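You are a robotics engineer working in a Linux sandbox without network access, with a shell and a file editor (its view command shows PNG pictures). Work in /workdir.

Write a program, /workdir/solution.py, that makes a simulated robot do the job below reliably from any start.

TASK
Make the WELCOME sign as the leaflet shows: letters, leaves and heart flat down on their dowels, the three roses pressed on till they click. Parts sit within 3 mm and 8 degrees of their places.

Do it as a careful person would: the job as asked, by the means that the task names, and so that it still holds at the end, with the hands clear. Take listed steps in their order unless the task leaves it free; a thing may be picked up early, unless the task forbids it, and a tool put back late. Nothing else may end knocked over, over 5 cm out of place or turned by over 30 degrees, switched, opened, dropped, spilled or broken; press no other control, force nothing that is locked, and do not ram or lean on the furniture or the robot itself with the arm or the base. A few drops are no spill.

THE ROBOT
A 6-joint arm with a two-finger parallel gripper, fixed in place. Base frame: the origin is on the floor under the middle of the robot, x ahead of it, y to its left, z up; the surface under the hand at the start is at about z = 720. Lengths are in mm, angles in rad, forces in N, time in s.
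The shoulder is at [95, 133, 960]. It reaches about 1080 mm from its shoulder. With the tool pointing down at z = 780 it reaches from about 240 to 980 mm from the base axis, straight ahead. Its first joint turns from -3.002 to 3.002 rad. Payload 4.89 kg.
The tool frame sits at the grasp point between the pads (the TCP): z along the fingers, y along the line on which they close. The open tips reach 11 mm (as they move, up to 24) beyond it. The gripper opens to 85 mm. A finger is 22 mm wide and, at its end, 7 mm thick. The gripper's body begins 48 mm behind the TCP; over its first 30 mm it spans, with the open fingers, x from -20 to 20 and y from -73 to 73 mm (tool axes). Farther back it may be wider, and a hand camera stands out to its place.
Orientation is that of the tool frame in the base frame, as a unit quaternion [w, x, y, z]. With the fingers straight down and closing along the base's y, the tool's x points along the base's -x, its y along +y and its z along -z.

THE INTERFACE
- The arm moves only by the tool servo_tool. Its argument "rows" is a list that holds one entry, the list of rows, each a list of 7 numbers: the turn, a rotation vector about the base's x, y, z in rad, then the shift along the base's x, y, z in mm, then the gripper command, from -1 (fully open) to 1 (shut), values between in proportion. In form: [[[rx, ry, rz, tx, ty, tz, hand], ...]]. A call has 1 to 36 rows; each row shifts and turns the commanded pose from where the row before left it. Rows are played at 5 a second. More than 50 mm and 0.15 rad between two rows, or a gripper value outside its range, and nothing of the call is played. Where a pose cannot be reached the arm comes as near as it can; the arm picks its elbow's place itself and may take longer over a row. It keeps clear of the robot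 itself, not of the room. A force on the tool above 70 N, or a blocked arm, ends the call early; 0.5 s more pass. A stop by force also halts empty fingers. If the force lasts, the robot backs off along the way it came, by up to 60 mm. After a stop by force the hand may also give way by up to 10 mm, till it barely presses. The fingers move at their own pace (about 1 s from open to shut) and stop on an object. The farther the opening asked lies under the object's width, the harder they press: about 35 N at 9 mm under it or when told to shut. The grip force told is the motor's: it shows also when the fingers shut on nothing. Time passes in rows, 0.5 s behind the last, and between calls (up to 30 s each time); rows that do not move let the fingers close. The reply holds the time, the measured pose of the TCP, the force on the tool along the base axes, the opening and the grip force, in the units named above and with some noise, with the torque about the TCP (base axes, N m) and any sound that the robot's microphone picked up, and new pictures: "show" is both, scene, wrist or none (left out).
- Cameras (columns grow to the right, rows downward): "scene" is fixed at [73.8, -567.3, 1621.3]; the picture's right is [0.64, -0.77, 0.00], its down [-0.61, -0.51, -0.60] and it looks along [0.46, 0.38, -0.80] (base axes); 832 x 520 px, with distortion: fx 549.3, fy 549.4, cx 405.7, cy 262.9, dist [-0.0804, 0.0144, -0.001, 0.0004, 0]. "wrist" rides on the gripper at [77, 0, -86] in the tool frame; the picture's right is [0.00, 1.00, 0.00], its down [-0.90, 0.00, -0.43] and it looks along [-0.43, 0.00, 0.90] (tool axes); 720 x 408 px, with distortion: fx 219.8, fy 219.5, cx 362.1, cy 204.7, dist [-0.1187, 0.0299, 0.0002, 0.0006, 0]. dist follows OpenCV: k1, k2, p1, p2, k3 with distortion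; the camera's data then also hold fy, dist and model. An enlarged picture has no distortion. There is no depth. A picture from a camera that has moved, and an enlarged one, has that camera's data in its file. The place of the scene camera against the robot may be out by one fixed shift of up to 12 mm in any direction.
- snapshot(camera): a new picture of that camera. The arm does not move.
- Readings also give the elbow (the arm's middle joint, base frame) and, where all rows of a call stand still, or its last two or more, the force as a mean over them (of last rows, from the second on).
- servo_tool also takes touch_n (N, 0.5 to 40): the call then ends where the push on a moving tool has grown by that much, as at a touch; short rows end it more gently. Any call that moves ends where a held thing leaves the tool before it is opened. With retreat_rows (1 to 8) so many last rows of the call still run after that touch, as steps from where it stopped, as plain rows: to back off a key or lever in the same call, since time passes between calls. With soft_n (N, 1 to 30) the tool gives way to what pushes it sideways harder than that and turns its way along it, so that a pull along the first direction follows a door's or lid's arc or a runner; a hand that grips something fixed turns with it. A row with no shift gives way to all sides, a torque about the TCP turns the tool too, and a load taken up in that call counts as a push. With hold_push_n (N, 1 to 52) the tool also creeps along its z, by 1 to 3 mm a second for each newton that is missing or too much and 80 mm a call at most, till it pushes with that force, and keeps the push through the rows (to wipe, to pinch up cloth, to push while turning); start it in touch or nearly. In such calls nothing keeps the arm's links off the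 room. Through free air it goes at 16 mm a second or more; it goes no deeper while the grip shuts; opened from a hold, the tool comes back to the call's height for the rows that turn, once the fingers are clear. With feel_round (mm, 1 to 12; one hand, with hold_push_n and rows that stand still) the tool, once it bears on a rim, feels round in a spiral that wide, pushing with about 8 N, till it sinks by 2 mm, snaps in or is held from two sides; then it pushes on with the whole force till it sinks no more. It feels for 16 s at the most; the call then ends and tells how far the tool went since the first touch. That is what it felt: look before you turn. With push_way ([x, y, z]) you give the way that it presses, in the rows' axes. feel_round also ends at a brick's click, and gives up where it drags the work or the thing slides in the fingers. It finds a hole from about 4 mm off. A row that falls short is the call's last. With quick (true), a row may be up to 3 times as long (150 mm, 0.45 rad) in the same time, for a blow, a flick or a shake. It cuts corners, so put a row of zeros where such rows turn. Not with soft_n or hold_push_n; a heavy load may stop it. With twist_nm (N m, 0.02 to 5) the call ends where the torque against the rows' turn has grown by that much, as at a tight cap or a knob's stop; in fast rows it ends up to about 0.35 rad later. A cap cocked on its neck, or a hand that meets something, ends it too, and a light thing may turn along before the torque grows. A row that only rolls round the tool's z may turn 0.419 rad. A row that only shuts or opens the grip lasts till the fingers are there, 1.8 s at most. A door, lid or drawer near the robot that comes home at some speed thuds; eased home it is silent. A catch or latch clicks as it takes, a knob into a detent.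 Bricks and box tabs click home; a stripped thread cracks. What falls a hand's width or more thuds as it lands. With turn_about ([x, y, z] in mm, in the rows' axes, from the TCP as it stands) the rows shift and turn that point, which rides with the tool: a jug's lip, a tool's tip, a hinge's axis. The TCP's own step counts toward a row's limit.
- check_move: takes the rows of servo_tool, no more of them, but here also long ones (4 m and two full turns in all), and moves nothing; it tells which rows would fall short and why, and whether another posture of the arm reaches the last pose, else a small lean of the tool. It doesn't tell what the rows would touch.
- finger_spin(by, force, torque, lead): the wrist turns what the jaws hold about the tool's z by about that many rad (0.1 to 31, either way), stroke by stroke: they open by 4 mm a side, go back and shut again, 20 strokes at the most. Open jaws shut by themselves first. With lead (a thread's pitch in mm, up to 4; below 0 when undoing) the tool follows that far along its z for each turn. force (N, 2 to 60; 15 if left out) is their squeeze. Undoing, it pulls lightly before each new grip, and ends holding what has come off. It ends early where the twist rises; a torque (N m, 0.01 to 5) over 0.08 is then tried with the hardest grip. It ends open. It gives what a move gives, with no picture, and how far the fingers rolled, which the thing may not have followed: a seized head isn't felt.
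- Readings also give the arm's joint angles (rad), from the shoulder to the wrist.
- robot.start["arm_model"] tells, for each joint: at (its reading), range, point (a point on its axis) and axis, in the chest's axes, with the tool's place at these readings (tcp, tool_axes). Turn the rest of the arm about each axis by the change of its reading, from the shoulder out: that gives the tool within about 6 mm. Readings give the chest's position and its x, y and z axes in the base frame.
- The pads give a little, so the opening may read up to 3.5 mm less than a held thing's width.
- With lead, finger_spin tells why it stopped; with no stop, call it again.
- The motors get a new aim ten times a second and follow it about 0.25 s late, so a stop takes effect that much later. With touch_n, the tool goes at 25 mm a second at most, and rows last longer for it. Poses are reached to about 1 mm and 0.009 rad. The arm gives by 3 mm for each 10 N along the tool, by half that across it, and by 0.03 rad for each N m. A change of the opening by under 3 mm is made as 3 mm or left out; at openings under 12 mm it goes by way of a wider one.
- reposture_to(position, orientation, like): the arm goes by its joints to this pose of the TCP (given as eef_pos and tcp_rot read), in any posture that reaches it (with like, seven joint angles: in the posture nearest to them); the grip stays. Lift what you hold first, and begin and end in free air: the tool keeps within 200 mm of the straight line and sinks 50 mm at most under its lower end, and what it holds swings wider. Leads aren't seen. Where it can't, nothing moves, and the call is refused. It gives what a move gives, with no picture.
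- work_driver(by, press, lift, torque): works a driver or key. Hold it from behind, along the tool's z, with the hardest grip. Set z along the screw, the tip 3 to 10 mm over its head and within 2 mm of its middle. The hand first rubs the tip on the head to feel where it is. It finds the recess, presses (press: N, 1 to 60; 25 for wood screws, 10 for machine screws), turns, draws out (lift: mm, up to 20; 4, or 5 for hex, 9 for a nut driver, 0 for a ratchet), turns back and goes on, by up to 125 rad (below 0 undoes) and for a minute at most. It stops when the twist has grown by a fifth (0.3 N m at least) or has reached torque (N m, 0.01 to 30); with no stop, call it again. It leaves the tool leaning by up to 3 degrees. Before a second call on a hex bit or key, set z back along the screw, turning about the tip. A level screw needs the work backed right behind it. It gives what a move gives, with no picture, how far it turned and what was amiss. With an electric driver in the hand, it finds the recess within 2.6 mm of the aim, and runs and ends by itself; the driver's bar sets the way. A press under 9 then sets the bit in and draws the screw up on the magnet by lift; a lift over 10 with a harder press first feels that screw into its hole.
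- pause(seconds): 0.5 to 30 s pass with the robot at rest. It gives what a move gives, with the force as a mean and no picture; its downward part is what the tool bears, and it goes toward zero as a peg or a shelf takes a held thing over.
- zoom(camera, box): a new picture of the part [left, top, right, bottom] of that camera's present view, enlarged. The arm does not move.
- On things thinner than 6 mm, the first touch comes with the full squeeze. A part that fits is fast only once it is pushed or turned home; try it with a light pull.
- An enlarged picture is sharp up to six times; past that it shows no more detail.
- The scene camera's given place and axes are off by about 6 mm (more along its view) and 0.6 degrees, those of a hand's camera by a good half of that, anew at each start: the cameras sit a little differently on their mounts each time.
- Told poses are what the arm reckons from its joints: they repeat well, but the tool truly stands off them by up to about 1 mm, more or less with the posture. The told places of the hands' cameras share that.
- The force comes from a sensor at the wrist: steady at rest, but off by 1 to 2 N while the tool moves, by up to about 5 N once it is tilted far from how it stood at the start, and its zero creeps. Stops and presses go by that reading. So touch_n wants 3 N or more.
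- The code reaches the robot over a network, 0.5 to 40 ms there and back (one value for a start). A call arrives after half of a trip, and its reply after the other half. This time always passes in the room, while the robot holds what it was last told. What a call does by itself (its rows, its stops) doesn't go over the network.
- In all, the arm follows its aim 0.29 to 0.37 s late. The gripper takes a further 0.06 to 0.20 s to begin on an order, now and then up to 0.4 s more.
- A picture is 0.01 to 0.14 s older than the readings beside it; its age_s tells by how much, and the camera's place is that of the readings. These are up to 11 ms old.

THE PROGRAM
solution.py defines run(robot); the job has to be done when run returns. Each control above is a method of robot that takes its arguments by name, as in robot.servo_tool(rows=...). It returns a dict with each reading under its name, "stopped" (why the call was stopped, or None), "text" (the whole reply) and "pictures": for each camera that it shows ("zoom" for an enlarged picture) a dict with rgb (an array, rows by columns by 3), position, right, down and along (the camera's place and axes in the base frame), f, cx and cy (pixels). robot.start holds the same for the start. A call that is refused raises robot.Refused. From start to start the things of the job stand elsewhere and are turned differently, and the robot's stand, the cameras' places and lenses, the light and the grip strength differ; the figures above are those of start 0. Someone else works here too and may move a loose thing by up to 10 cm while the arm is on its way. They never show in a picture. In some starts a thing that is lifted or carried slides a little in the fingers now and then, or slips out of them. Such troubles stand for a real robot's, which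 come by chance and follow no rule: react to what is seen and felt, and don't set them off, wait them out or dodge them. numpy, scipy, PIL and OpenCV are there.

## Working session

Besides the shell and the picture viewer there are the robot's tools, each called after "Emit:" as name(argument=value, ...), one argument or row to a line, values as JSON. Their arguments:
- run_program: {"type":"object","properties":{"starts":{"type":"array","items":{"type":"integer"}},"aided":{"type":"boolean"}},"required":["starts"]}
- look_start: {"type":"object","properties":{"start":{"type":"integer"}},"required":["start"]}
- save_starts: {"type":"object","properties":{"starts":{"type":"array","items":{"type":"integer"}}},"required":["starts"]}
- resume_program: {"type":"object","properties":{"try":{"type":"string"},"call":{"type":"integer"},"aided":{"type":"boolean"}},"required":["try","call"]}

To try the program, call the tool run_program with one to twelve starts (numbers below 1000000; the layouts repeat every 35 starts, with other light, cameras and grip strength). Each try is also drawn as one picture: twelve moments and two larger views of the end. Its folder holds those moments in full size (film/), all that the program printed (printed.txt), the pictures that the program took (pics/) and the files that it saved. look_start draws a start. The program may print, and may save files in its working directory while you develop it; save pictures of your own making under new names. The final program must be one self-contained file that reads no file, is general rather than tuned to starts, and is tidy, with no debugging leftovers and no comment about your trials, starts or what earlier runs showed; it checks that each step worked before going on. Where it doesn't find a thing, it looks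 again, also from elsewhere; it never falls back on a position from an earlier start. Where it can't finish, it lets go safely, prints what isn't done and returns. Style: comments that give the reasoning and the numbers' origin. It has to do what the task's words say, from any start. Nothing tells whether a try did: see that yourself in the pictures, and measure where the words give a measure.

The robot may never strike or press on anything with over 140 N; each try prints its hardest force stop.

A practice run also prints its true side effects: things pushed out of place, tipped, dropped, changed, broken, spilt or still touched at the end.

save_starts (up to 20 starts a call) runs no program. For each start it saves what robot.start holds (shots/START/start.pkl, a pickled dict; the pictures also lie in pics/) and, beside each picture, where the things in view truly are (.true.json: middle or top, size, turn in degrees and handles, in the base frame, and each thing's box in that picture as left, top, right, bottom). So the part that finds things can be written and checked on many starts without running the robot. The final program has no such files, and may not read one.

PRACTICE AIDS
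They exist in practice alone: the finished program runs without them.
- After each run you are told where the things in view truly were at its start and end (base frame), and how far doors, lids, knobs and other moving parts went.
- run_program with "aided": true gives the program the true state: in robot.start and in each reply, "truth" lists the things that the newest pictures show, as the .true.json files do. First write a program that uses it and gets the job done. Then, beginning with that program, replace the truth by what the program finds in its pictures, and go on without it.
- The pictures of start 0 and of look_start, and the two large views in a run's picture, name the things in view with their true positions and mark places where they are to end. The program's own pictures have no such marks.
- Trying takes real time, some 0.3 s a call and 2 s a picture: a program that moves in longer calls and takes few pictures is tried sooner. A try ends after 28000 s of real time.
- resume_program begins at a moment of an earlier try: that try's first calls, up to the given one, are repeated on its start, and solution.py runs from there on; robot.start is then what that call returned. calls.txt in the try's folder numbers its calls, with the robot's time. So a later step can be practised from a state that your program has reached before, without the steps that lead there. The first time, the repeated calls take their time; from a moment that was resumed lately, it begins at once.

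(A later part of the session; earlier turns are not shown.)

```bash
cd /workdir/dev; cat p5_scene.py
```

```text
# ----------------------------------------------------- the table from above

class Chart:
    """A level grid about a point: rows run along x, columns along y."""

    def __init__(self, centre, half, cell):
        self.cell, self.corner = cell, np.asarray(centre[:2]) - half
        self.shape = tuple(np.int32(2 * np.array(half) / cell) + 1)
        self.xy = self.corner + cell * np.stack(np.indices(self.shape), -1)

    def pixels(self, points):
        return ((points[..., :2] - self.corner) / self.cell)[..., ::-1]

    def inside(self, outline):
        mask = np.zeros(self.shape, np.uint8)
        return cv2.fillPoly(mask, [np.int32(self.pixels(outline) * 16)], 1, shift=4) > 0

    def photo(self, view, z, measure, plain=...):
        """A colour measure on a level plane, less its median over the plain cells; NaN where unseen."""
        pixels = view.project(at_height(self.xy, z))
        values = np.where(view.shows(pixels), measure(view.colours(pixels)), np.nan)
        return values - (np.nanmedian(values[plain]) if np.isfinite(values[plain]).any() else np.nan)

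    def signs(self, views, z, measure, full, plain=...):
        """From -1 where the measure is plain to 1 where it is `full` above that; 0 where unseen."""
        photos = np.array([2 * (self.photo(view, z, measure, plain) / full).clip(0, 1) - 1 for view in views])
        return np.nansum(photos, 0) / np.maximum(1, np.isfinite(photos).sum(0))

    def match(self, signs, pattern, radius, yaws):
        """Where a pattern (a function of x and y, giving 1, -1 or 0) fits best: score, x, y and yaw."""
        count = int(radius / self.cell)
        x, y = self.cell * (np.indices((2 * count + 1,) * 2) - count)
        found = []
        for yaw in yaws:
            kernel = pattern(x * np.cos(yaw) + y * np.sin(yaw), y * np.cos(yaw) - x * np.sin(yaw))
            kernel = (kernel > 0) / (kernel > 0).sum() - (kernel < 0) / (kernel < 0).sum()
            score = cv2.filter2D(np.float32(signs), -1, kernel / 2, borderType=cv2.BORDER_CONSTANT)
            best = np.unravel_index(score.argmax(), score.shape)
            found.append((score[best], *self.xy[best], yaw))
        return max(found)


# How far a guessed pose may be out: three shifts and three turns.
ON_A_LEVEL = [10, 10, 0.01, 1e-4, 1e-4, 0.1]
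LYING = [5, 5, 0.1, 0.003, 0.003, 0.2]
TIPPED = [5, 5, 0.4, 0.03, 0.03, 0.2]
TUMBLED = [5, 5, 5, 0.2, 0.2, 0.2]
IN_HAND = [2, 2, 1, 0.05, 0.05, 0.1]
SEATED = [1, 1, 0.3, 0.02, 0.02, 0.1]
FROM_AFAR = (6, 4, 2.5, 1.4, 0.8, 0.5)      # how far edges are sought, round by round
# Ratings of a fit: the right shape in plain view gets 1.3 to 1.45, a like one (L for E) or a half hidden one about 1.1.
SURE, LIKELY = 1.25, 0.9


def board_pattern(x, y):
    r = np.hypot(x, y)
    return np.where((r < BOARD_RADIUS) & (abs(y) > BAND), 1, -1) * (r < BOARD_RADIUS + 24)


def mat_pattern(x, y):
    beyond = np.maximum(abs(x) - MAT_HALF[0], abs(y) - MAT_HALF[1])
    return np.where(beyond < 0, 1, -1) * (abs(beyond) < 24)


def leaflet_pattern(x, y):
    """The white margin along the leaflet's foot, against the table before and beside it."""
    paper = (x > 0) & (abs(y) < LEAFLET[1])
    return np.where(paper, 1, -1) * ((abs(x) < 13) & (abs(y) < LEAFLET[1] + 40))


def hand_points(opening):
    """Points on the hand's underside and flanks, in the tool frame."""
    half, tip = opening / 2, tip_reach(opening)
    finger = np.vstack([grid(np.linspace(-11, 11, 7), half + np.array([0, 3.5, 7]), [tip]),
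                        grid([-11, 0, 11], [half, half + 8], [tip - 8, tip - 16]),
                        grid([-14, 0, 14], [half + 12, half + 22], [tip - 27]),
                        grid([-20, 0, 20], [half + 27], [tip - 37])])
    body = grid([-20, 20], np.linspace(-73, 73, 9), [-48, -78])
    camera_and_brackets = grid([-75, -40, 55, 85, 115], [-40, 0, 40], [-75, -135])
    return np.vstack([finger, finger * [1, -1, 1], body, camera_and_brackets, at_height(circle(50, 8), -180)])


HOUSING = np.vstack([at_height(circle(62, 8), -25), -62 * UP])     # the underside of a wrist joint


class Part:
    """A loose part, where it was last seen, how well that fitted, and the holds that were tried on it."""

    def __init__(self, shape, placed, merit=0.0, tried=()):
        self.shape, self.pose, self.merit, self.tried = shape, placed, merit, list(tried)

    @property
    def middle(self):
        return apply(self.pose, UP * self.shape.height / 2)

    @property
    def upset(self):
        """On its side or its face; the edge of the board, the highest step here, tips a part less than this."""
        return tilt_of(self.pose) > 0.7

    def is_near(self, other):
        """Too near to be two parts."""
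        return np.linalg.norm(self.middle - other.middle) < 11


class Scene:
    """What is known of the table, and how high things stand on it."""

    def __init__(self, board):
        self.board, self.table = board, board[2, 3] - BOARD_THICKNESS
        self.chart = Chart(board[:3, 3], [560, 820], 2.0)
        self.mats, self.leaflet, self.table_colour, self.loose, self.done = [], None, np.ones(3), [], set()
        self.strange = np.zeros(self.chart.shape, bool)
        self.rebuild()

    def place(self, step):
        return self.board @ PLACES[step][1]

    def follow(self, board):
        """Takes over a new place of the board; it slides at a few newtons."""
        self.board = flat_pose(*board[:2, 3], self.board[2, 3], yaw_of(board))
        self.loose = [part for part in self.loose if all(apart(part.pose, self.place(step)) > 10 for step in self.done)]
        self.rebuild()

    def on_board(self, part):
        return apart(part.pose, self.board) < BOARD_RADIUS

    def seats(self, step, placed):
        """Whether a part in this pose is down on that step's dowels; beside or upon them it is 9 mm out or more."""
        shape, off = PLACES[step][0], inverse(self.place(step)) @ placed
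        holes = apply(off, at_height(shape.holes, 0))
        miss = min(abs(holes - at_height(shape.holes, 0) @ turn(angle * UP).T).max() for angle in shape.turns)
        return miss < 4 and tilt_of(off) < 0.1

    def height_at(self, heights, points):
        return sample(heights, self.chart.pixels(points).clip(0, np.array(self.chart.shape[::-1]) - 1),
                      cv2.INTER_NEAREST)

    def behind_leaflet(self, view, points):
        if self.leaflet is None:
            return np.zeros(points.shape[:-1], bool)
        eye, points = (apply(inverse(self.leaflet), p) for p in (view.camera[:3, 3], points))
        depth, half, top = LEAFLET
        way = (eye @ [-top, 0, depth]) / ((eye - points) @ [-top, 0, depth])
        hit = eye + way[..., None] * (points - eye)
        return (way > 0) & (way < 1) & (abs(hit[..., 1]) < half + 8) & (hit[..., 2] < top + 8)

    def read_table(self, views):
        """Finds the mats, the leaflet and whatever else stands about, in wide pictures."""
        chart = Chart(self.board[:3, 3], [560, 820], 4.0)
        offset = chart.xy - self.board[:2, 3]
        beyond = np.linalg.norm(offset, axis=-1) - BOARD_RADIUS
        known, plain = beyond < 8, abs(beyond - 35) < 25
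        # The least wooden half of a ring round the board is bare table, and sets the colours.
        warmest = np.fmax.reduce([chart.photo(view, self.table, warmth, plain) for view in views])
        plain &= warmest < np.nanmedian(warmest[plain])
        signs = chart.signs(views, self.table, lambda rgb: np.log(rgb[..., 2] + 8), 0.25, plain)
        signs[known | (offset[..., 0] < 0)] = -1                # the leaflet faces the robot across the board
        score, x, y, yaw = chart.match(signs, leaflet_pattern, 260, np.radians(np.arange(-40, 41, 2)))
        self.leaflet = flat_pose(x, y, self.table, yaw) if score > 0.3 else None
        level, self.mats = self.table + MAT_THICKNESS, []
        ring = views[0].project(at_height(chart.xy[plain], self.table))
        self.table_colour = np.median(views[0].colours(ring[views[0].shows(ring)]), 0)
        signs = chart.signs(views, level, warmth, 0.2, plain)
        for _ in range(2):
            score, x, y, yaw = chart.match(np.where(known, -1, signs), mat_pattern, 215, np.radians(np.arange(0, 180, 4)))
            if score > 0.4:
                self.mats.append(fit_face(views, mat_edges, flat_pose(x, y, level, yaw), ON_A_LEVEL, (10, 5, 3))[0])
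                known |= chart.inside(apply(self.mats[-1], at_height(MAT * 1.1, 0)))
        # A tall thing hides its own footprint from everywhere.  So what is strongly coloured in all
        # pictures, larger than a part, and neither board nor mat, is kept clear of.
        coloured = np.zeros(chart.shape, bool)
        for view in views:
            tint = abs(chart.photo(view, self.table, warmth, plain) + 0.12)     # floors and shadows are bluish
            tint[self.behind_leaflet(view, at_height(chart.xy, self.table))] = np.nan
            known |= tint < 0.28
            coloured |= tint > 0.28
        coloured &= ~known
        strange = ndimage.binary_propagation(ndimage.binary_opening(coloured, np.ones((15, 15))), mask=coloured)
        self.strange = cv2.resize(np.uint8(strange), self.chart.shape[::-1], interpolation=cv2.INTER_NEAREST) > 0
        self.rebuild()

    def rebuild(self):
        """The ground that parts can lie on, and the tall things with a tight and a roomy margin."""
        chart = self.chart
        self.ground = np.full(chart.shape, self.table, np.float32)
        for mat in self.mats:
            self.ground[chart.inside(apply(mat, at_height(MAT, 0)))] = mat[2, 3]
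        self.ground[chart.inside(apply(self.board, at_height(circle(BOARD_RADIUS, 60), 0)))] = self.board[2, 3]
        tall = np.float32(self.table + 600 * self.strange)
        if self.leaflet is not None:
            x, y, _ = np.moveaxis(apply(inverse(self.leaflet), at_height(chart.xy, 0)), -1, 0)
            depth, half, top = LEAFLET
            under = (x > 0) & (x < depth + 40) & (abs(y) < half)
            tall = np.maximum(tall, np.float32(self.table + under * np.minimum(x * top / depth + 5, top)))
        self.tall = [widened(tall, margin / chart.cell) for margin in (12, 36)]

    def stamp(self, heights, shape, placed):
        rows, columns = np.nonzero(draw(shape, placed, self.chart.pixels, self.chart.shape[::-1]))
        top = apply(placed, shape.corners)[:, 2].max()
        if tilt_of(placed) < 0.8 and isinstance(shape, Flat):
            face = apply(placed, UP * shape.height)
            top = np.minimum(top, face[2] - (self.chart.xy[rows, columns] - face[:2]) @ placed[:2, 2] / placed[2, 2])
        heights[rows, columns] = np.maximum(heights[rows, columns], top)

    def support(self, filling=None):
        """The ground with the finished parts on it, and the dowels but for those of the step at hand."""
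        heights = self.ground.copy()
        for step, (shape, _) in enumerate(PLACES):
            if step in self.done:
                self.stamp(heights, shape, self.place(step))
            for hole in shape.holes if step != filling else ():
                dowel = self.chart.inside(apply(self.place(step), at_height(hole + circle(DOWEL_RADIUS, 8), 0)))
                heights[dowel] = np.maximum(heights[dowel], self.board[2, 3] + DOWEL_HEIGHT)
        return heights

    def relief(self, without=None, filling=None):
        """The same with all loose parts but one."""
        heights = self.support(filling)
        for part in self.loose:
            if part is not without:
                self.stamp(heights, part.shape, part.pose)
        return heights

    def obstacles(self, without=None, filling=None, margins=(2, 6)):
        """Height maps with a tight and with a roomy margin."""
        heights = self.relief(without, filling)
        return [np.maximum(widened(heights, margin / self.chart.cell), tall) for margin, tall in zip(margins, self.tall)]

    def resting_poses(self, view, heights, shape, guess, any_way):
        """The ways that a part seen there can lie: on what is known to be under it, or else tipped any way."""
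        rim = apply(guess, at_height(np.vstack([along(outline, 3)[0] for outline in shape.outlines]), 0))
        rim[:, 2] = self.height_at(heights, rim)
        middle = apply(guess, UP * shape.height / 2)
        if any_way:
            normals = unit(at_height(circle(0.33, 7), 1))
            planes = [np.r_[normal, -(at_height(rim[:, :2], rim[:, 2].min()) @ normal).max()] for normal in normals]
        else:
            hull = ConvexHull(np.vstack([rim, rim - 5 * UP])).equations
            hull = hull[hull[:, 2] > 0.7]
            # The part rests on the facet under its middle; 7 mm allow for the error in where that is.
            spots = middle[:2] + np.vstack([[0, 0], circle(7, 6)])
            planes = [np.r_[UP, -np.median(rim[:, 2])]]
            planes += [hull[(-(hull[:, :2] @ spot + hull[:, 3]) / hull[:, 2]).argmin()] for spot in spots if len(hull)]
        poses = []
        for plane in planes:
            normal, ray = plane[:3], middle - view.camera[:3, 3]
            centre = middle + ray * (shape.height / 2 - plane[3] - normal @ middle) / (normal @ ray)
            axis = np.cross(guess[:3, 2], normal)
            placed = pose(centre - normal * shape.height / 2,
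                          turn(unit(axis) * np.arcsin(np.linalg.norm(axis))) @ guess[:3, :3])
            if all(normal @ other[:3, 2] < 0.99 or abs(placed[2, 3] - other[2, 3]) > 3 for other in poses):
                poses.append(placed)
        return poses

    def identify(self, view, present, point, shapes):
        """The part that best explains a patch of colour, or None."""
        guesses = sorted((guess for shape in shapes for guess in outline_matches(view, present, point, shape)),
                         key=lambda guess: -guess[0])
        guesses = [guess for guess in guesses if guess[0] > max(0.2, 0.7 * guesses[0][0])]
        heights, best, part = self.relief(), LIKELY, None
        for any_way, enough, count in ((False, SURE, 14), (True, SURE - 0.1, 3)):
            for _, shape, guess in guesses[:count]:
                if best > enough:
                    break
                for start in self.resting_poses(view, heights, shape, guess, any_way):
                    placed, merit = judge(view, present, shape, start)
                    merit -= 0.02 * tipped(start) + 0.05 * any_way
                    if merit > best:
                        best, part = merit, Part(shape, placed, merit)
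        return part if part and in_full_view(view, part.shape, part.pose) else None

    def patches(self, view, present):
        """Points at half a part's height under the part-sized patches of a colour, the strongest first."""
        level = self.table + 15
        middle = view.on_level(view.size / 2, level)
        chart = Chart(middle, [1.1 * np.linalg.norm(middle - view.camera[:3, 3])] * 2, 3.0)
        points = at_height(chart.xy, level)
        pixels = view.project(points)
        free = view.shows(pixels) & (self.height_at(self.tall[0], points) < level + 20)
        above = sample(present, pixels) * (free & ~self.behind_leaflet(view, points))   # it pictures the same parts
        blobs = ndimage.gaussian_filter(above, 3) - ndimage.gaussian_filter(above, 8)
        peaks = np.argwhere((blobs == ndimage.maximum_filter(blobs, 7)) & (blobs > 0.1))
        return [view.on_level(pixels[peak], self.height_at(self.ground, points[peak][None])[0] + 8)
                for peak in sorted(map(tuple, peaks), key=lambda peak: -blobs[peak])]

    def of_shape(self, shape):
        return [part for part in self.loose if part.shape is shape]

    def nearest(self, shape, point):
        """The part of this shape within 30 mm of a point, or None."""
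        distances = {part: np.linalg.norm(part.middle - point) for part in self.of_shape(shape)}
        return min((part for part in distances if distances[part] < 30), key=distances.get, default=None)

    def known(self, family):
        finished = [Part(PLACES[step][0], self.place(step), SURE) for step in self.done]
        return [part for part in finished + self.loose if part.shape in family]

    def explains(self, view, point, family, merit=0.0):
        """Whether a known part of this family, rated as high as that, accounts for a patch."""
        return any(covers(view, part, point) for part in self.known(family) if part.merit >= merit)

    def enter(self, part):
        """Adds a part to the list; of two readings of one thing, the better one stays."""
        rivals = [other for other in self.known(family_of(part.shape)) if other.is_near(part)]
        if all(other in self.loose for other in rivals):
            best = max([part] + rivals, key=lambda other: other.merit)
            best.tried = max((other.tried for other in [part] + rivals), key=len)
            self.loose = [other for other in self.loose if other not in rivals] + [best]

    def notice(self, view, afresh=None):
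        """Brings the list of loose parts up to date with this picture; one of them may be identified afresh."""
        for family in FAMILIES:
            present, doubtful = presence(family, view, self.table_colour), []
            for part in list(self.loose):
                if part.shape in family and in_full_view(view, part.shape, part.pose):
                    placed, part.merit = judge(view, present, part.shape, part.pose)
                    if part.merit < SURE or part is afresh or apart(placed, part.pose) > 4:
                        self.loose.remove(part)
                        doubtful += [part] if part.merit > LIKELY else []
                    part.pose = placed
            for point in self.patches(view, present):
                part = None if self.explains(view, point, family) else self.identify(view, present, point - 8 * UP, family)
                if part:
                    self.enter(part)
            for part in doubtful:
                self.enter(part)

    def unexplained(self, view, shape, spot, reach):
        """The patches of this shape's colour about a spot that no part accounts for beyond doubt, the nearest first."""
        family = family_of(shape)
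        points = self.patches(view, presence(family, view, self.table_colour))
        found = sorted((np.linalg.norm(point[:2] - spot[:2]), *point) for point in points
                       if not self.explains(view, point, family, SURE))
        return [np.array(point) for distance, *point in found if distance < reach]

    def unravel(self, views, point, shape):
        """Finds out what lies at a point, any way up, from pictures taken from several sides; `shape` is tried first."""
        family = family_of(shape)
        there = [part for part in self.loose if part.shape in family and np.linalg.norm(part.middle - point) < 20]
        for view, part in itertools.product(views, self.known(family)):
            if part.merit >= SURE and part not in there:
                view.hide(part.shape, part.pose)
        presents = [np.where(view.hidden, 0.5, presence(family, view, self.table_colour)) for view in views]
        for part in there:
            part.pose, part.merit = judge_all_round(views, presents, part.shape, part.pose)
        best = max(there + [Part(shape, None)], key=lambda part: part.merit)
        for shape in sorted(family, key=lambda other: other is not shape):
            for guess in tumbled_matches(views, presents, point, shape) if best.merit < SURE else ():
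                placed, merit = judge_all_round(views, presents, shape, guess)
                if merit > best.merit:
                    best = Part(shape, placed, merit)
        print('   unravel n%d' % views[-1].n, point.round(), [(p.shape.name, round(float(p.merit), 2)) for p in there], '->', best.shape.name, round(best.merit, 2), best.merit and (best.middle.round(1), round(np.degrees(tilt_of(best.pose))))) #DEV
        DEV['notes'].append(('unravel', [v.n for v in views], point, best.shape.name, best.pose, best.merit)) #DEV
        if best.merit > LIKELY:
            self.enter(best)
        self.loose = [part for part in self.loose if part not in there or part.merit > LIKELY]


def family_of(shape):
    return next(family for family in FAMILIES if shape in family)


def tipped(placed):
    return tilt_of(placed) > 0.05


def refit(view, shape, placed):
    """One picture hardly tells a part's height, so that is left nearly as it is."""
    return fit_part([view], shape, placed, TIPPED if tipped(placed) else LYING, FROM_AFAR)


def judge(view, present, shape, start):
    """Refines a pose, and rates it by its edges and by its patch of colour."""
    placed, share = refit(view, shape, start)
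    return placed, (share > 0.55) * (share + 0.5 * outline_score(view, present, shape, placed))


def judge_all_round(views, presents, shape, start):
    """The same from several sides.  The arm's own error differs between them, so each rates the pose alone."""
    placed = fit_part(views, shape, start, TUMBLED, FROM_AFAR)[0]
    return placed, np.median([judge(view, present, shape, placed)[1] for view, present in zip(views, presents)])


def presence(family, view, table_colour):
    """Per pixel, from 0 on table, wood and floor to about 1 on a part of this family's colour."""
    colour, rgb = family[0].colour, view.rgb * np.float32(table_colour.mean() / table_colour)
    if colour == 'black':       # a long ramp, so that a letter still stands out of the arm's shadow
        light = np.log(rgb.max(-1) + 8)
        present = (np.median(light[view.hidden == 0]) - light - 0.2).clip(0, 1) * (2 - abs(blush(rgb)) / 0.15).clip(0, 1)
    elif colour == 'green':
        present = (np.log((rgb[..., 1] + 8) / (rgb[..., 0] + 8)) - 0.05) / 0.1
    else:
        present = (blush(rgb) - 0.17) / 0.15
    return np.float32(present.clip(0, 1) * (view.hidden == 0))


def in_full_view(view, shape, placed):
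    return view.shows(view.project(apply(placed, shape.points))).mean() > 0.97


def covers(view, part, point):
    """Whether the part hides this point in the picture, or all but does."""
    hull = cv2.convexHull(np.float32(view.project(apply(part.pose, part.shape.corners))))
    return cv2.pointPolygonTest(hull, tuple(map(float, view.project(point))), True) > -3 * view.pixels_per_mm(point)


def outline_window(view, present, point):
    """A square of 140 mm about a point at one pixel a millimetre, and the projection into it."""
    centre, scale = view.project(point), view.pixels_per_mm(point)
    window = sample(present, centre + scale * (np.stack(np.indices((141, 141))[::-1], -1) - 70))
    return window, lambda points: (view.project(points) - centre) / scale + 70


def fringe(mask):
    return cv2.dilate(mask, np.ones((9, 9), np.uint8)) - mask


def outline_score(view, present, shape, placed):
    """The correlation of the part's silhouette with the patch of its colour."""
    window, project = outline_window(view, present, placed[:3, 3])
    mask = draw(shape, placed, project, (141, 141))
    inside, outside = window[mask > 0], window[fringe(mask) > 0]
    contrast = inside.mean() - outside.mean()
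    return contrast / np.sqrt(contrast ** 2 + 2 * inside.var() + 2 * outside.var() + 0.01)


def match_outline(view, window, project, point, shape, placed):
    """How well a silhouette suits the window about a point, within 22 mm; and the pixel that the point then goes to."""
    mask = draw(shape, placed, project, (141, 141))
    kernel = np.float32(mask / mask.sum() - fringe(mask) / fringe(mask).sum())
    _, score, _, where = cv2.minMaxLoc(cv2.matchTemplate(window, kernel[22:-22, 22:-22], cv2.TM_CCORR))
    return score, view.project(point) + (np.array(where) - 22) * view.pixels_per_mm(point)


def outline_matches(view, present, point, shape):
    """The four best places and turns for a shape that lies face up near a point, with their scores."""
    window, found = outline_window(view, present, point), []
    for yaw in np.arange(0, 2 * np.pi / len(shape.turns) - 0.01, np.pi / 12):
        score, pixel = match_outline(view, *window, point, shape, flat_pose(*point, yaw))
        found.append((score, shape, flat_pose(*view.on_level(pixel, point[2]), yaw)))
    peaks = [guess for k, guess in enumerate(found) if guess[0] >= max(found[k - 1][0], found[(k + 1) % len(found)][0])]
    return sorted(peaks, key=lambda guess: -guess[0])[:4]


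def tumbled_matches(views, presents, point, shape):
    """The best poses for a shape that lies any way up near a point.

    A first, coarse round settles how high the thing lies, and so how large it looks.
    The turns of the second are about 8 degrees apart.
    """
    def misses(shift):
        return np.concatenate([view.project(point + shift) for view in views]) - np.ravel(pixels), 1

    for count in (300, 5000 // len(shape.turns)):
        windows, found, poses = [outline_window(view, present, point) for view, present in zip(views, presents)], [], []
        for rotation in Rotation.random(count, random_state=0).as_matrix():
            if shape in ONE_SIDED or rotation[2, 2] > 0:
                placed = pose(point, rotation) @ pose(-UP * shape.height / 2)
                matches = [match_outline(view, *window, point, shape, placed) for view, window in zip(views, windows)]
                found.append((*zip(*matches), placed))
        for _, pixels, placed in sorted(found, key=lambda guess: -sum(guess[0]))[:40]:
            if all(np.trace(other[:3, :3].T @ placed[:3, :3]) < 2.93 for other in poses):       # 15 degrees
                poses.append(moved(placed, solve(np.zeros(3), misses, [20, 20, 20], 2)))
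        point = apply(poses[0], UP * shape.height / 2)
    return poses[:10]


def widened(heights, cells):
    return cv2.dilate(heights, cv2.getStructuringElement(cv2.MORPH_ELLIPSE, (2 * int(cells) + 1,) * 2))
```

```bash
cd /workdir/dev; cat p4_arm.py p6_grip.py p7_job.py
```

```text
# ------------------------------------------------------------------ the arm

DOWN = np.diag([-1.0, 1.0, -1.0])       # fingers straight down, closing along the base's y
FULL_OPENING = 85.0
GIVE = 0.4      # mm that the arm yields for each newton of a push; measured on the board


class Trouble(Exception):
    """A step went wrong; whoever catches it decides what to try next."""


class Unreachable(Trouble):
    """No pose was found for it; the arm has not moved."""


class Missing(Trouble):
    """A part is nowhere on the table; trying again would not help."""


def hand_pose(position, yaw, lean=(0, 0)):
    return pose(position, turn([*lean, 0]) @ turn(yaw * UP) @ DOWN)


def lean_and_yaw(tool):
    axis = np.cross(-UP, tool[:3, 2])
    lean = unit(axis) * np.arctan2(np.linalg.norm(axis), -tool[2, 2])
    return lean[:2], yaw_of(turn(-lean) @ tool[:3, :3] @ DOWN)


def told_camera(picture):
    u, _, vt = np.linalg.svd(np.stack([picture[axis] for axis in ('right', 'down', 'along')], 1))
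    return pose(picture['position'], u @ vt)


class Arm:
    """Moves, grips and takes pictures.  The link lengths are those of start['arm_model']."""

    def __init__(self, robot):
        self.robot, self.asked, self.clicks = robot, FULL_OPENING, 0
        self.note(robot.start)
        self.shoulder = np.add(robot.start['chest position'], robot.start['arm_model']['point'][0])
        self.lens = robot.start['pictures']['wrist']
        self.told_mount = inverse(self.tool) @ told_camera(self.lens)
        self.mount = self.told_mount

    def call(self, control, **arguments):
        try:
            return getattr(self.robot, control)(**arguments)
        except self.robot.Refused as refusal:
            raise Trouble(f'{control} was refused: {refusal}') from refusal

    def note(self, reply):
        self.reply, self.opening = reply, reply['gripper_width']
        self.tool = pose(reply['eef_pos'], Rotation.from_quat(np.roll(reply['tcp_rot'], -1)).as_matrix())
        self.force = np.array(reply.get('mean force', reply['wrist_force']), float)
        self.listen(reply)

    def listen(self, reply):
        """Counts the roses that are fast: one snaps as it clicks home, and pops if it comes off again."""
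        for sound in re.findall('snap|click|pop', str(reply.get('heard', ''))):
            self.clicks += -1 if sound == 'pop' else 1

    def posture(self, tool):
        """The first joint's angle, the wrist's roll, and the middles of the wrist's three housings."""
        wrist = tool[:3, 3] - 242 * tool[:3, 2]
        x, y = (wrist - self.shoulder)[:2]
        swing = np.arctan2(y, x) - np.arcsin(min(1, 127 / np.hypot(x, y)))
        side = np.array([-np.sin(swing), np.cos(swing), 0])
        knuckle = wrist - 100 * unit(np.cross(tool[:3, 2], side))
        roll = (lean_and_yaw(tool)[1] - swing + np.pi) % (2 * np.pi) - np.pi
        return swing, roll, np.array([wrist, knuckle, knuckle - 127 * side])

    def reaches(self, tool, spare=0.0):
        """Arm and forearm make 816 mm and the wrist rolls 3.05 rad; both are used a little short of that."""
        _, roll, housings = self.posture(tool)
        return 260 < np.linalg.norm(housings[2] - self.shoulder) < 802 - spare and abs(roll) < 2.9 - spare / 150

    def between(self, first, last, step=45.0):
        """Poses on the way; the yaw goes the way round that the wrist allows."""
        ends = []
        for tool in (first, last):
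            swing, roll, _ = self.posture(tool)
            ends.append(np.r_[tool[:3, 3], swing + roll, lean_and_yaw(tool)[0]])
        change = ends[1] - ends[0]
        count = int(max(np.linalg.norm(change[:3]), 330 * np.linalg.norm(change[3:])) / step) + 1
        return [hand_pose(v[:3], v[3], v[4:]) for v in np.linspace(*ends, count + 1)[1:]]

    def play(self, rows, **options):
        """Plays rows of a turn and a shift; gives the reason if they were stopped."""
        hand = 1 - 2 * self.asked / FULL_OPENING
        rows = [[float(v) for v in (*row, hand)] for row in rows]
        for first in range(0, len(rows), 36):
            self.note(self.call('servo_tool', rows=[rows[first:first + 36]], **options))
            if self.reply['stopped']:
                return self.reply['stopped']
        return None

    def rows(self, targets, step=45.0, rest=3):
        rows, at = [], self.tool
        for target in targets:
            for tool in self.between(at, target, step):
                rows.append([*turn_vector(tool[:3, :3] @ at[:3, :3].T), *(tool[:3, 3] - at[:3, 3])])
                at = tool
            rows.append(np.zeros(6))        # the arm lags by more than a row and would cut the corner
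        return rows[:-1] + [np.zeros(6)] * rest

    def move(self, *targets, step=45.0):
        """Through free air; after three still rows the arm is at rest for a picture."""
        stopped = self.play(self.rows(targets, step))
        if stopped:
            raise Trouble(stopped)

    def feel(self, target, touch, step, via=None):
        """Creeps towards a pose; tells whether it touched something before."""
        stopped = self.play(self.rows([target] if via is None else [via, target], step, 2), touch_n=touch)
        if stopped and 'as much as was asked' not in stopped:
            raise Trouble(stopped)
        return bool(stopped)

    def set_opening(self, opening):
        self.asked = float(np.clip(opening, 0, FULL_OPENING))
        self.play([np.zeros(6)] * 3)

    def look(self, point=None, zoom=1.0):
        """A picture of the hand camera, enlarged about a point."""
        lens = self.lens
        size = np.array(lens['rgb'].shape[1::-1])
        middle = size / 2
        if point is not None:
            local = apply(inverse(self.tool @ self.mount), point)
            ray = local[:2] / max(local[2], 1.0)
            k1, k2 = lens['dist'][:2]
            square = min(ray @ ray, 3.0)
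            middle = ray * (1 + k1 * square + k2 * square ** 2) * lens['f'] + [lens['cx'], lens['cy']]
        half = size / 2 / zoom
        middle = np.clip(middle, half, size - half)
        box = [int(round(v)) for v in (*(middle - half), *(middle + half))]
        reply = self.call('zoom', camera='wrist', box=box)
        self.listen(reply)
        return self.view(reply['pictures']['zoom'])

    def view(self, picture):
        # The picture's axes tell the tool's turn more finely than the three decimals of the reading.
        tool = pose(self.tool[:3, 3], told_camera(picture)[:3, :3] @ self.told_mount[:3, :3].T)
        return View(picture, tool @ self.mount, tool, self.opening)


# -------------------------------------------------------------------- grips

# The hand can lean this far before it meets the table: with its camera down, and with its camera up.
LEAN_LIMITS = (-0.62, 0.9)


def hand_turn(direction, pitch, roll=0.0):
    """The tool's turn in a part's frame, for fingers that close in this direction."""
    return turn((direction - np.pi / 2) * UP) @ DOWN @ turn([0, pitch, 0]) @ turn([roll, 0, 0])


def footing(shape, held, opening):
    """The level that a held part is laid on, in the tool frame: as near its underside as the hand can lean."""
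    pitch = np.arctan2(held[0, 2], -held[2, 2])
    rotation = turn([0, pitch - np.clip(pitch, *LEAN_LIMITS), 0]) @ held[:3, :3]
    points, middle = apply(held, shape.points), apply(held, UP * shape.height / 2)
    tips = grid([-11, 11], [-opening / 2, opening / 2], [tip_reach(opening)])
    return pose(middle + rotation[:, 2] * ((np.vstack([points, tips]) - middle) @ rotation[:, 2]).min(), rotation)


class Hold:
    """A way to take a part: where the tool stands in the part's frame, and what it costs in safety.

    `taking` is the tool's pose as the fingers close, `held` once the part has settled between them.
    The pads cover `depth` of the part, counted against the direction `outward`.
    """

    def __init__(self, shape, grip, slack, pitch):
        direction, self.width = grip[2:]
        self.opening = self.width + slack
        self.cost = 3 * abs(pitch) + 0.3 * (9 - slack) + 12 * abs(pitch - np.clip(pitch, *LEAN_LIMITS))
        if isinstance(shape, Flat):
            self.cost += 0.3 * shape.grips.index(grip) + 3 * (direction not in (ACROSS, UPRIGHT))


class FromAbove(Hold):
    """For a part that lies face up.  The fingers' lowest corner comes `clear` above its underside."""

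    def __init__(self, shape, grip, side, pitch, roll, clear, slack):
        super().__init__(shape, grip, slack, pitch)
        x, y, direction, width = grip
        self.depth, self.outward = shape.height - clear - width * abs(roll), UP
        self.cost += 14 * abs(roll) + 0.6 * abs(clear - 2.5)
        inset = 11 * min(0.8, abs(pitch) / 0.8)         # a pitched pad is used near that corner
        poses = []
        for angle in (roll, 0):
            rotation = hand_turn(direction + side, pitch, angle)
            anchor = [-inset * np.sign(pitch), 0, tip_reach(width)]
            rise = (11 - inset) * abs(np.sin(pitch)) + width / 2 * abs(np.sin(angle))
            poses.append(pose([x, y, clear + rise] - rotation @ anchor, rotation))
        self.taking, self.held = poses


class Righting(Hold):
    """For a part that has fallen on its side or its face.  Laid down with the hand leaning the other way, it turns over."""

    def __init__(self, shape, grip, side, pitch, inset, depth):
        super().__init__(shape, grip, 9, pitch)
        x, y, direction, width = grip
        rotation = hand_turn(direction + side, pitch)
        self.depth, self.outward = depth, -rotation[:, 2]
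        self.taking = self.held = pose([x, y, shape.waist] - rotation @ [inset, 0, tip_reach(width) - depth], rotation)
        # The lower its weight is when it is let go, the surer it stays as it was laid.
        weight = apply(inverse(self.held @ footing(shape, inverse(self.held), width)), shape.points.mean(0))
        self.cost += 3 + 0.2 * weight[2] + 0.15 * abs(inset) + 10 / depth


@functools.cache
def holds_for(shape, upset):
    """All ways to take this shape, the cheapest first.  From above, both pads reach 4.5 mm down its walls or more."""
    rolls, sides = (0, 0.09, -0.09, 0.19, -0.19, 0.29, -0.29), (0, np.pi)
    holds = [FromAbove(shape, grip, side, pitch, roll, clear, slack)
             for grip, roll, clear in itertools.product(shape.grips, rolls, (0, 2.5, 4.5, 6.5))
             if clear + grip[3] * abs(roll) < shape.height - 4.5
             for side, pitch, slack in itertools.product(sides, np.arange(-7, 8) * 0.16, (9, 5))]
    if upset:
        pitches = np.arange(-19, 20) * 0.16
        holds += [Righting(shape, *choice) for choice in itertools.product(shape.grips, sides, pitches, (-7, 0, 7), (3, 6, 10))]
    return sorted(holds, key=lambda hold: hold.cost)


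# ------------------------------------------------------------------ the job

LINE_OF_SIGHT = unit(np.array([-0.14, 0, 1]))       # in the tool frame: passes the open fingers
HOVER = 45.0        # above a part or a place: clears a rose's 27 mm, and shows the spot between the fingers
REGRASP = 7.0       # the price of laying a part down and taking it again, on the scale of Hold.cost


class Job:
    def __init__(self, robot):
        self.arm, self.scene, self.wide = Arm(robot), None, []
        self.held, self.gripped = None, 0.0     # the part in the fingers (its pose in the tool frame), and their opening

    # ---- getting about

    def crowding(self, tool, maps, points, gap):
        """How deep the hand would be in the tight and in the roomy map, were it `gap` lower."""
        housings = self.arm.posture(tool)[2]
        points = np.vstack([apply(tool, points), (housings[:, None] + HOUSING).reshape(-1, 3)])
        return [max(0.0, (self.scene.height_at(heights, points) - points[:, 2]).max() + gap) for heights in maps]

    def travel(self, goal, load=np.zeros((0, 3))):
        """Goes up, across and down by the lowest way that is free, wherever the parts may have been moved."""
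        arm, start = self.arm, self.arm.tool
        maps = np.maximum(self.scene.obstacles(), self.scene.board[2, 3] + LARGE_ROSE.height)
        points = np.vstack([hand_points(arm.opening), load])
        hub = self.scene.board[:3, 3] - [90, 0, 0]
        lowest = min(start[2, 3], goal[2, 3])
        best = (np.inf, None)
        for detour, rise in itertools.product(range(3), (0, 12, 25, 45, 70, 110, 170, 250)):
            stops = [start, *([], [pose(hub, start[:3, :3])], [pose(hub, goal[:3, :3])])[detour], goal]
            stops = [moved(stop, UP * max(0, lowest + rise - stop[2, 3])) for stop in stops]
            cost = rise + 120 * (detour > 0)
            if cost >= best[0]:
                continue
            way = [tool for a, b in zip(stops, stops[1:]) for tool in arm.between(a, b, 15)][:-1]
            tight, roomy = np.max([self.crowding(tool, maps, points, 10) for tool in way] + [(0, 0)], 0)
            cost += 40 * tight + 8 * min(roomy, 20) + 3000 * (not all(map(arm.reaches, way + stops[:1] + stops[-1:])))
            if cost < best[0]:
                best = cost, stops
        stops = [start] + best[1] + [goal]
        arm.move(*[b for a, b in zip(stops, stops[1:]) if not np.allclose(a, b)] or [goal])

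    def sighting(self, point, distance, yaw, lean=(0, 0)):
        """The tool pose that has this point in clear view at this distance."""
        rotation = hand_pose(point, yaw, lean)[:3, :3]
        return pose(point - rotation @ (self.arm.mount[:3, 3] + distance * LINE_OF_SIGHT), rotation)

    def vantage(self, point, distance, yaw=None, slant=(0, 0)):
        """A free pose within reach to look at a point from, as near to this yaw and this lean as can be."""
        yaw = lean_and_yaw(self.arm.tool)[1] if yaw is None else yaw
        maps, points = self.scene.obstacles(), hand_points(FULL_OPENING)
        leans = np.vstack([[0, 0], circle(0.17, 8), circle(0.34, 8), circle(0.5, 8), circle(0.65, 8)])
        options = sorted((np.linalg.norm(lean - slant) + 0.12 * abs(swing), swing, *lean)
                         for lean in leans for swing in np.radians(np.arange(-180, 180, 30)))
        for _, swing, *lean in options:
            tool = self.sighting(point, distance, yaw + swing, lean)
            if self.arm.reaches(tool, 12) and not any(self.crowding(tool, maps, points, 20)):
                return tool
        raise Unreachable('there is no free place to look from')

    # ---- getting to know the table

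    def match_board(self, centre, level, yaws):
        """Looks for the round board with its stripe in a wide picture; None if it is not there."""
        view, chart = self.arm.look(), Chart(centre, [400, 500], 5.0)
        score, x, y, yaw = chart.match(chart.signs([view], level, warmth, 0.35), board_pattern, 215, yaws)
        if score < 0.5:
            return None
        return fit_face([view], board_edges, flat_pose(x, y, level, yaw), [15, 15, 8, 0.01, 0.01, 0.1], (15, 8, 4))[0]

    def spot_board(self):
        """Looks from high above the near half of the table, then from either side."""
        arm, level = self.arm, 720 + BOARD_THICKNESS        # the task tells the table's height roughly
        arm.set_opening(FULL_OPENING)
        arm.move(moved(arm.tool, UP * max(0, 1040 - arm.tool[2, 3])))
        for x, y in ((560, -80), (480, -330), (480, 170)):
            arm.move(hand_pose((x, y, 1040), 0, (0, -0.15)))
            board = self.match_board((x + 100, y), level, np.radians(np.arange(0, 180, 5)))
            if board is not None:
                return board
        raise Trouble('the board is nowhere to be seen')

    def calibrate(self):
        """Turned, leaning and shifted views of the board tell the camera's error apart from the board's place."""
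        arm, rough, close, wide = self.arm, self.spot_board(), [], []
        for side, yaw, lean in ((0, 0, (0, -0.35)), (0, 1.4, (0, -0.1)), (0, 0, (0.35, -0.1)), (-130, 0, (0, -0.1)),
                                (130, 0, (0, -0.1)), (0, 0, (-0.35, -0.1)), (0, -1.6, (0, -0.1))):
            arm.move(self.sighting(rough[:3, 3] + [-30, side, 0], 290, yaw, lean))
            close.append(arm.look(rough[:3, 3] + [-30, 0, 0], 2))
            wide.append(arm.look())
        # The stripe leaves open which side is up; only the right choice meets the etched outlines.
        fits = []
        for half_turn in (0, np.pi):
            for view in close:
                view.camera = view.tool @ arm.told_mount
            fits.append(fit_mount(close, rough @ flat_pose(0, 0, 0, half_turn), arm.told_mount))
        (_, _, other), (board, mount, share) = sorted(fits, key=lambda fit: fit[2])
        print('calibration', np.array([f[2] for f in fits]), board[:3, 3].round(2), np.degrees(yaw_of(board)), np.degrees(tilt_of(board)), (inverse(arm.told_mount) @ mount)[:3, 3].round(2)) #DEV
        if share < max(0.25, 1.3 * other):      # rim and stripe alone make up a fifth of the edges
            raise Trouble('the outlines on the board cannot be made out')
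        for view in wide:
            view.camera = view.tool @ mount
        arm.mount, self.wide, self.scene = mount, wide, Scene(flat_pose(*board[:3, 3], yaw_of(board)))
        self.scene.read_table(wide)
        return True
```

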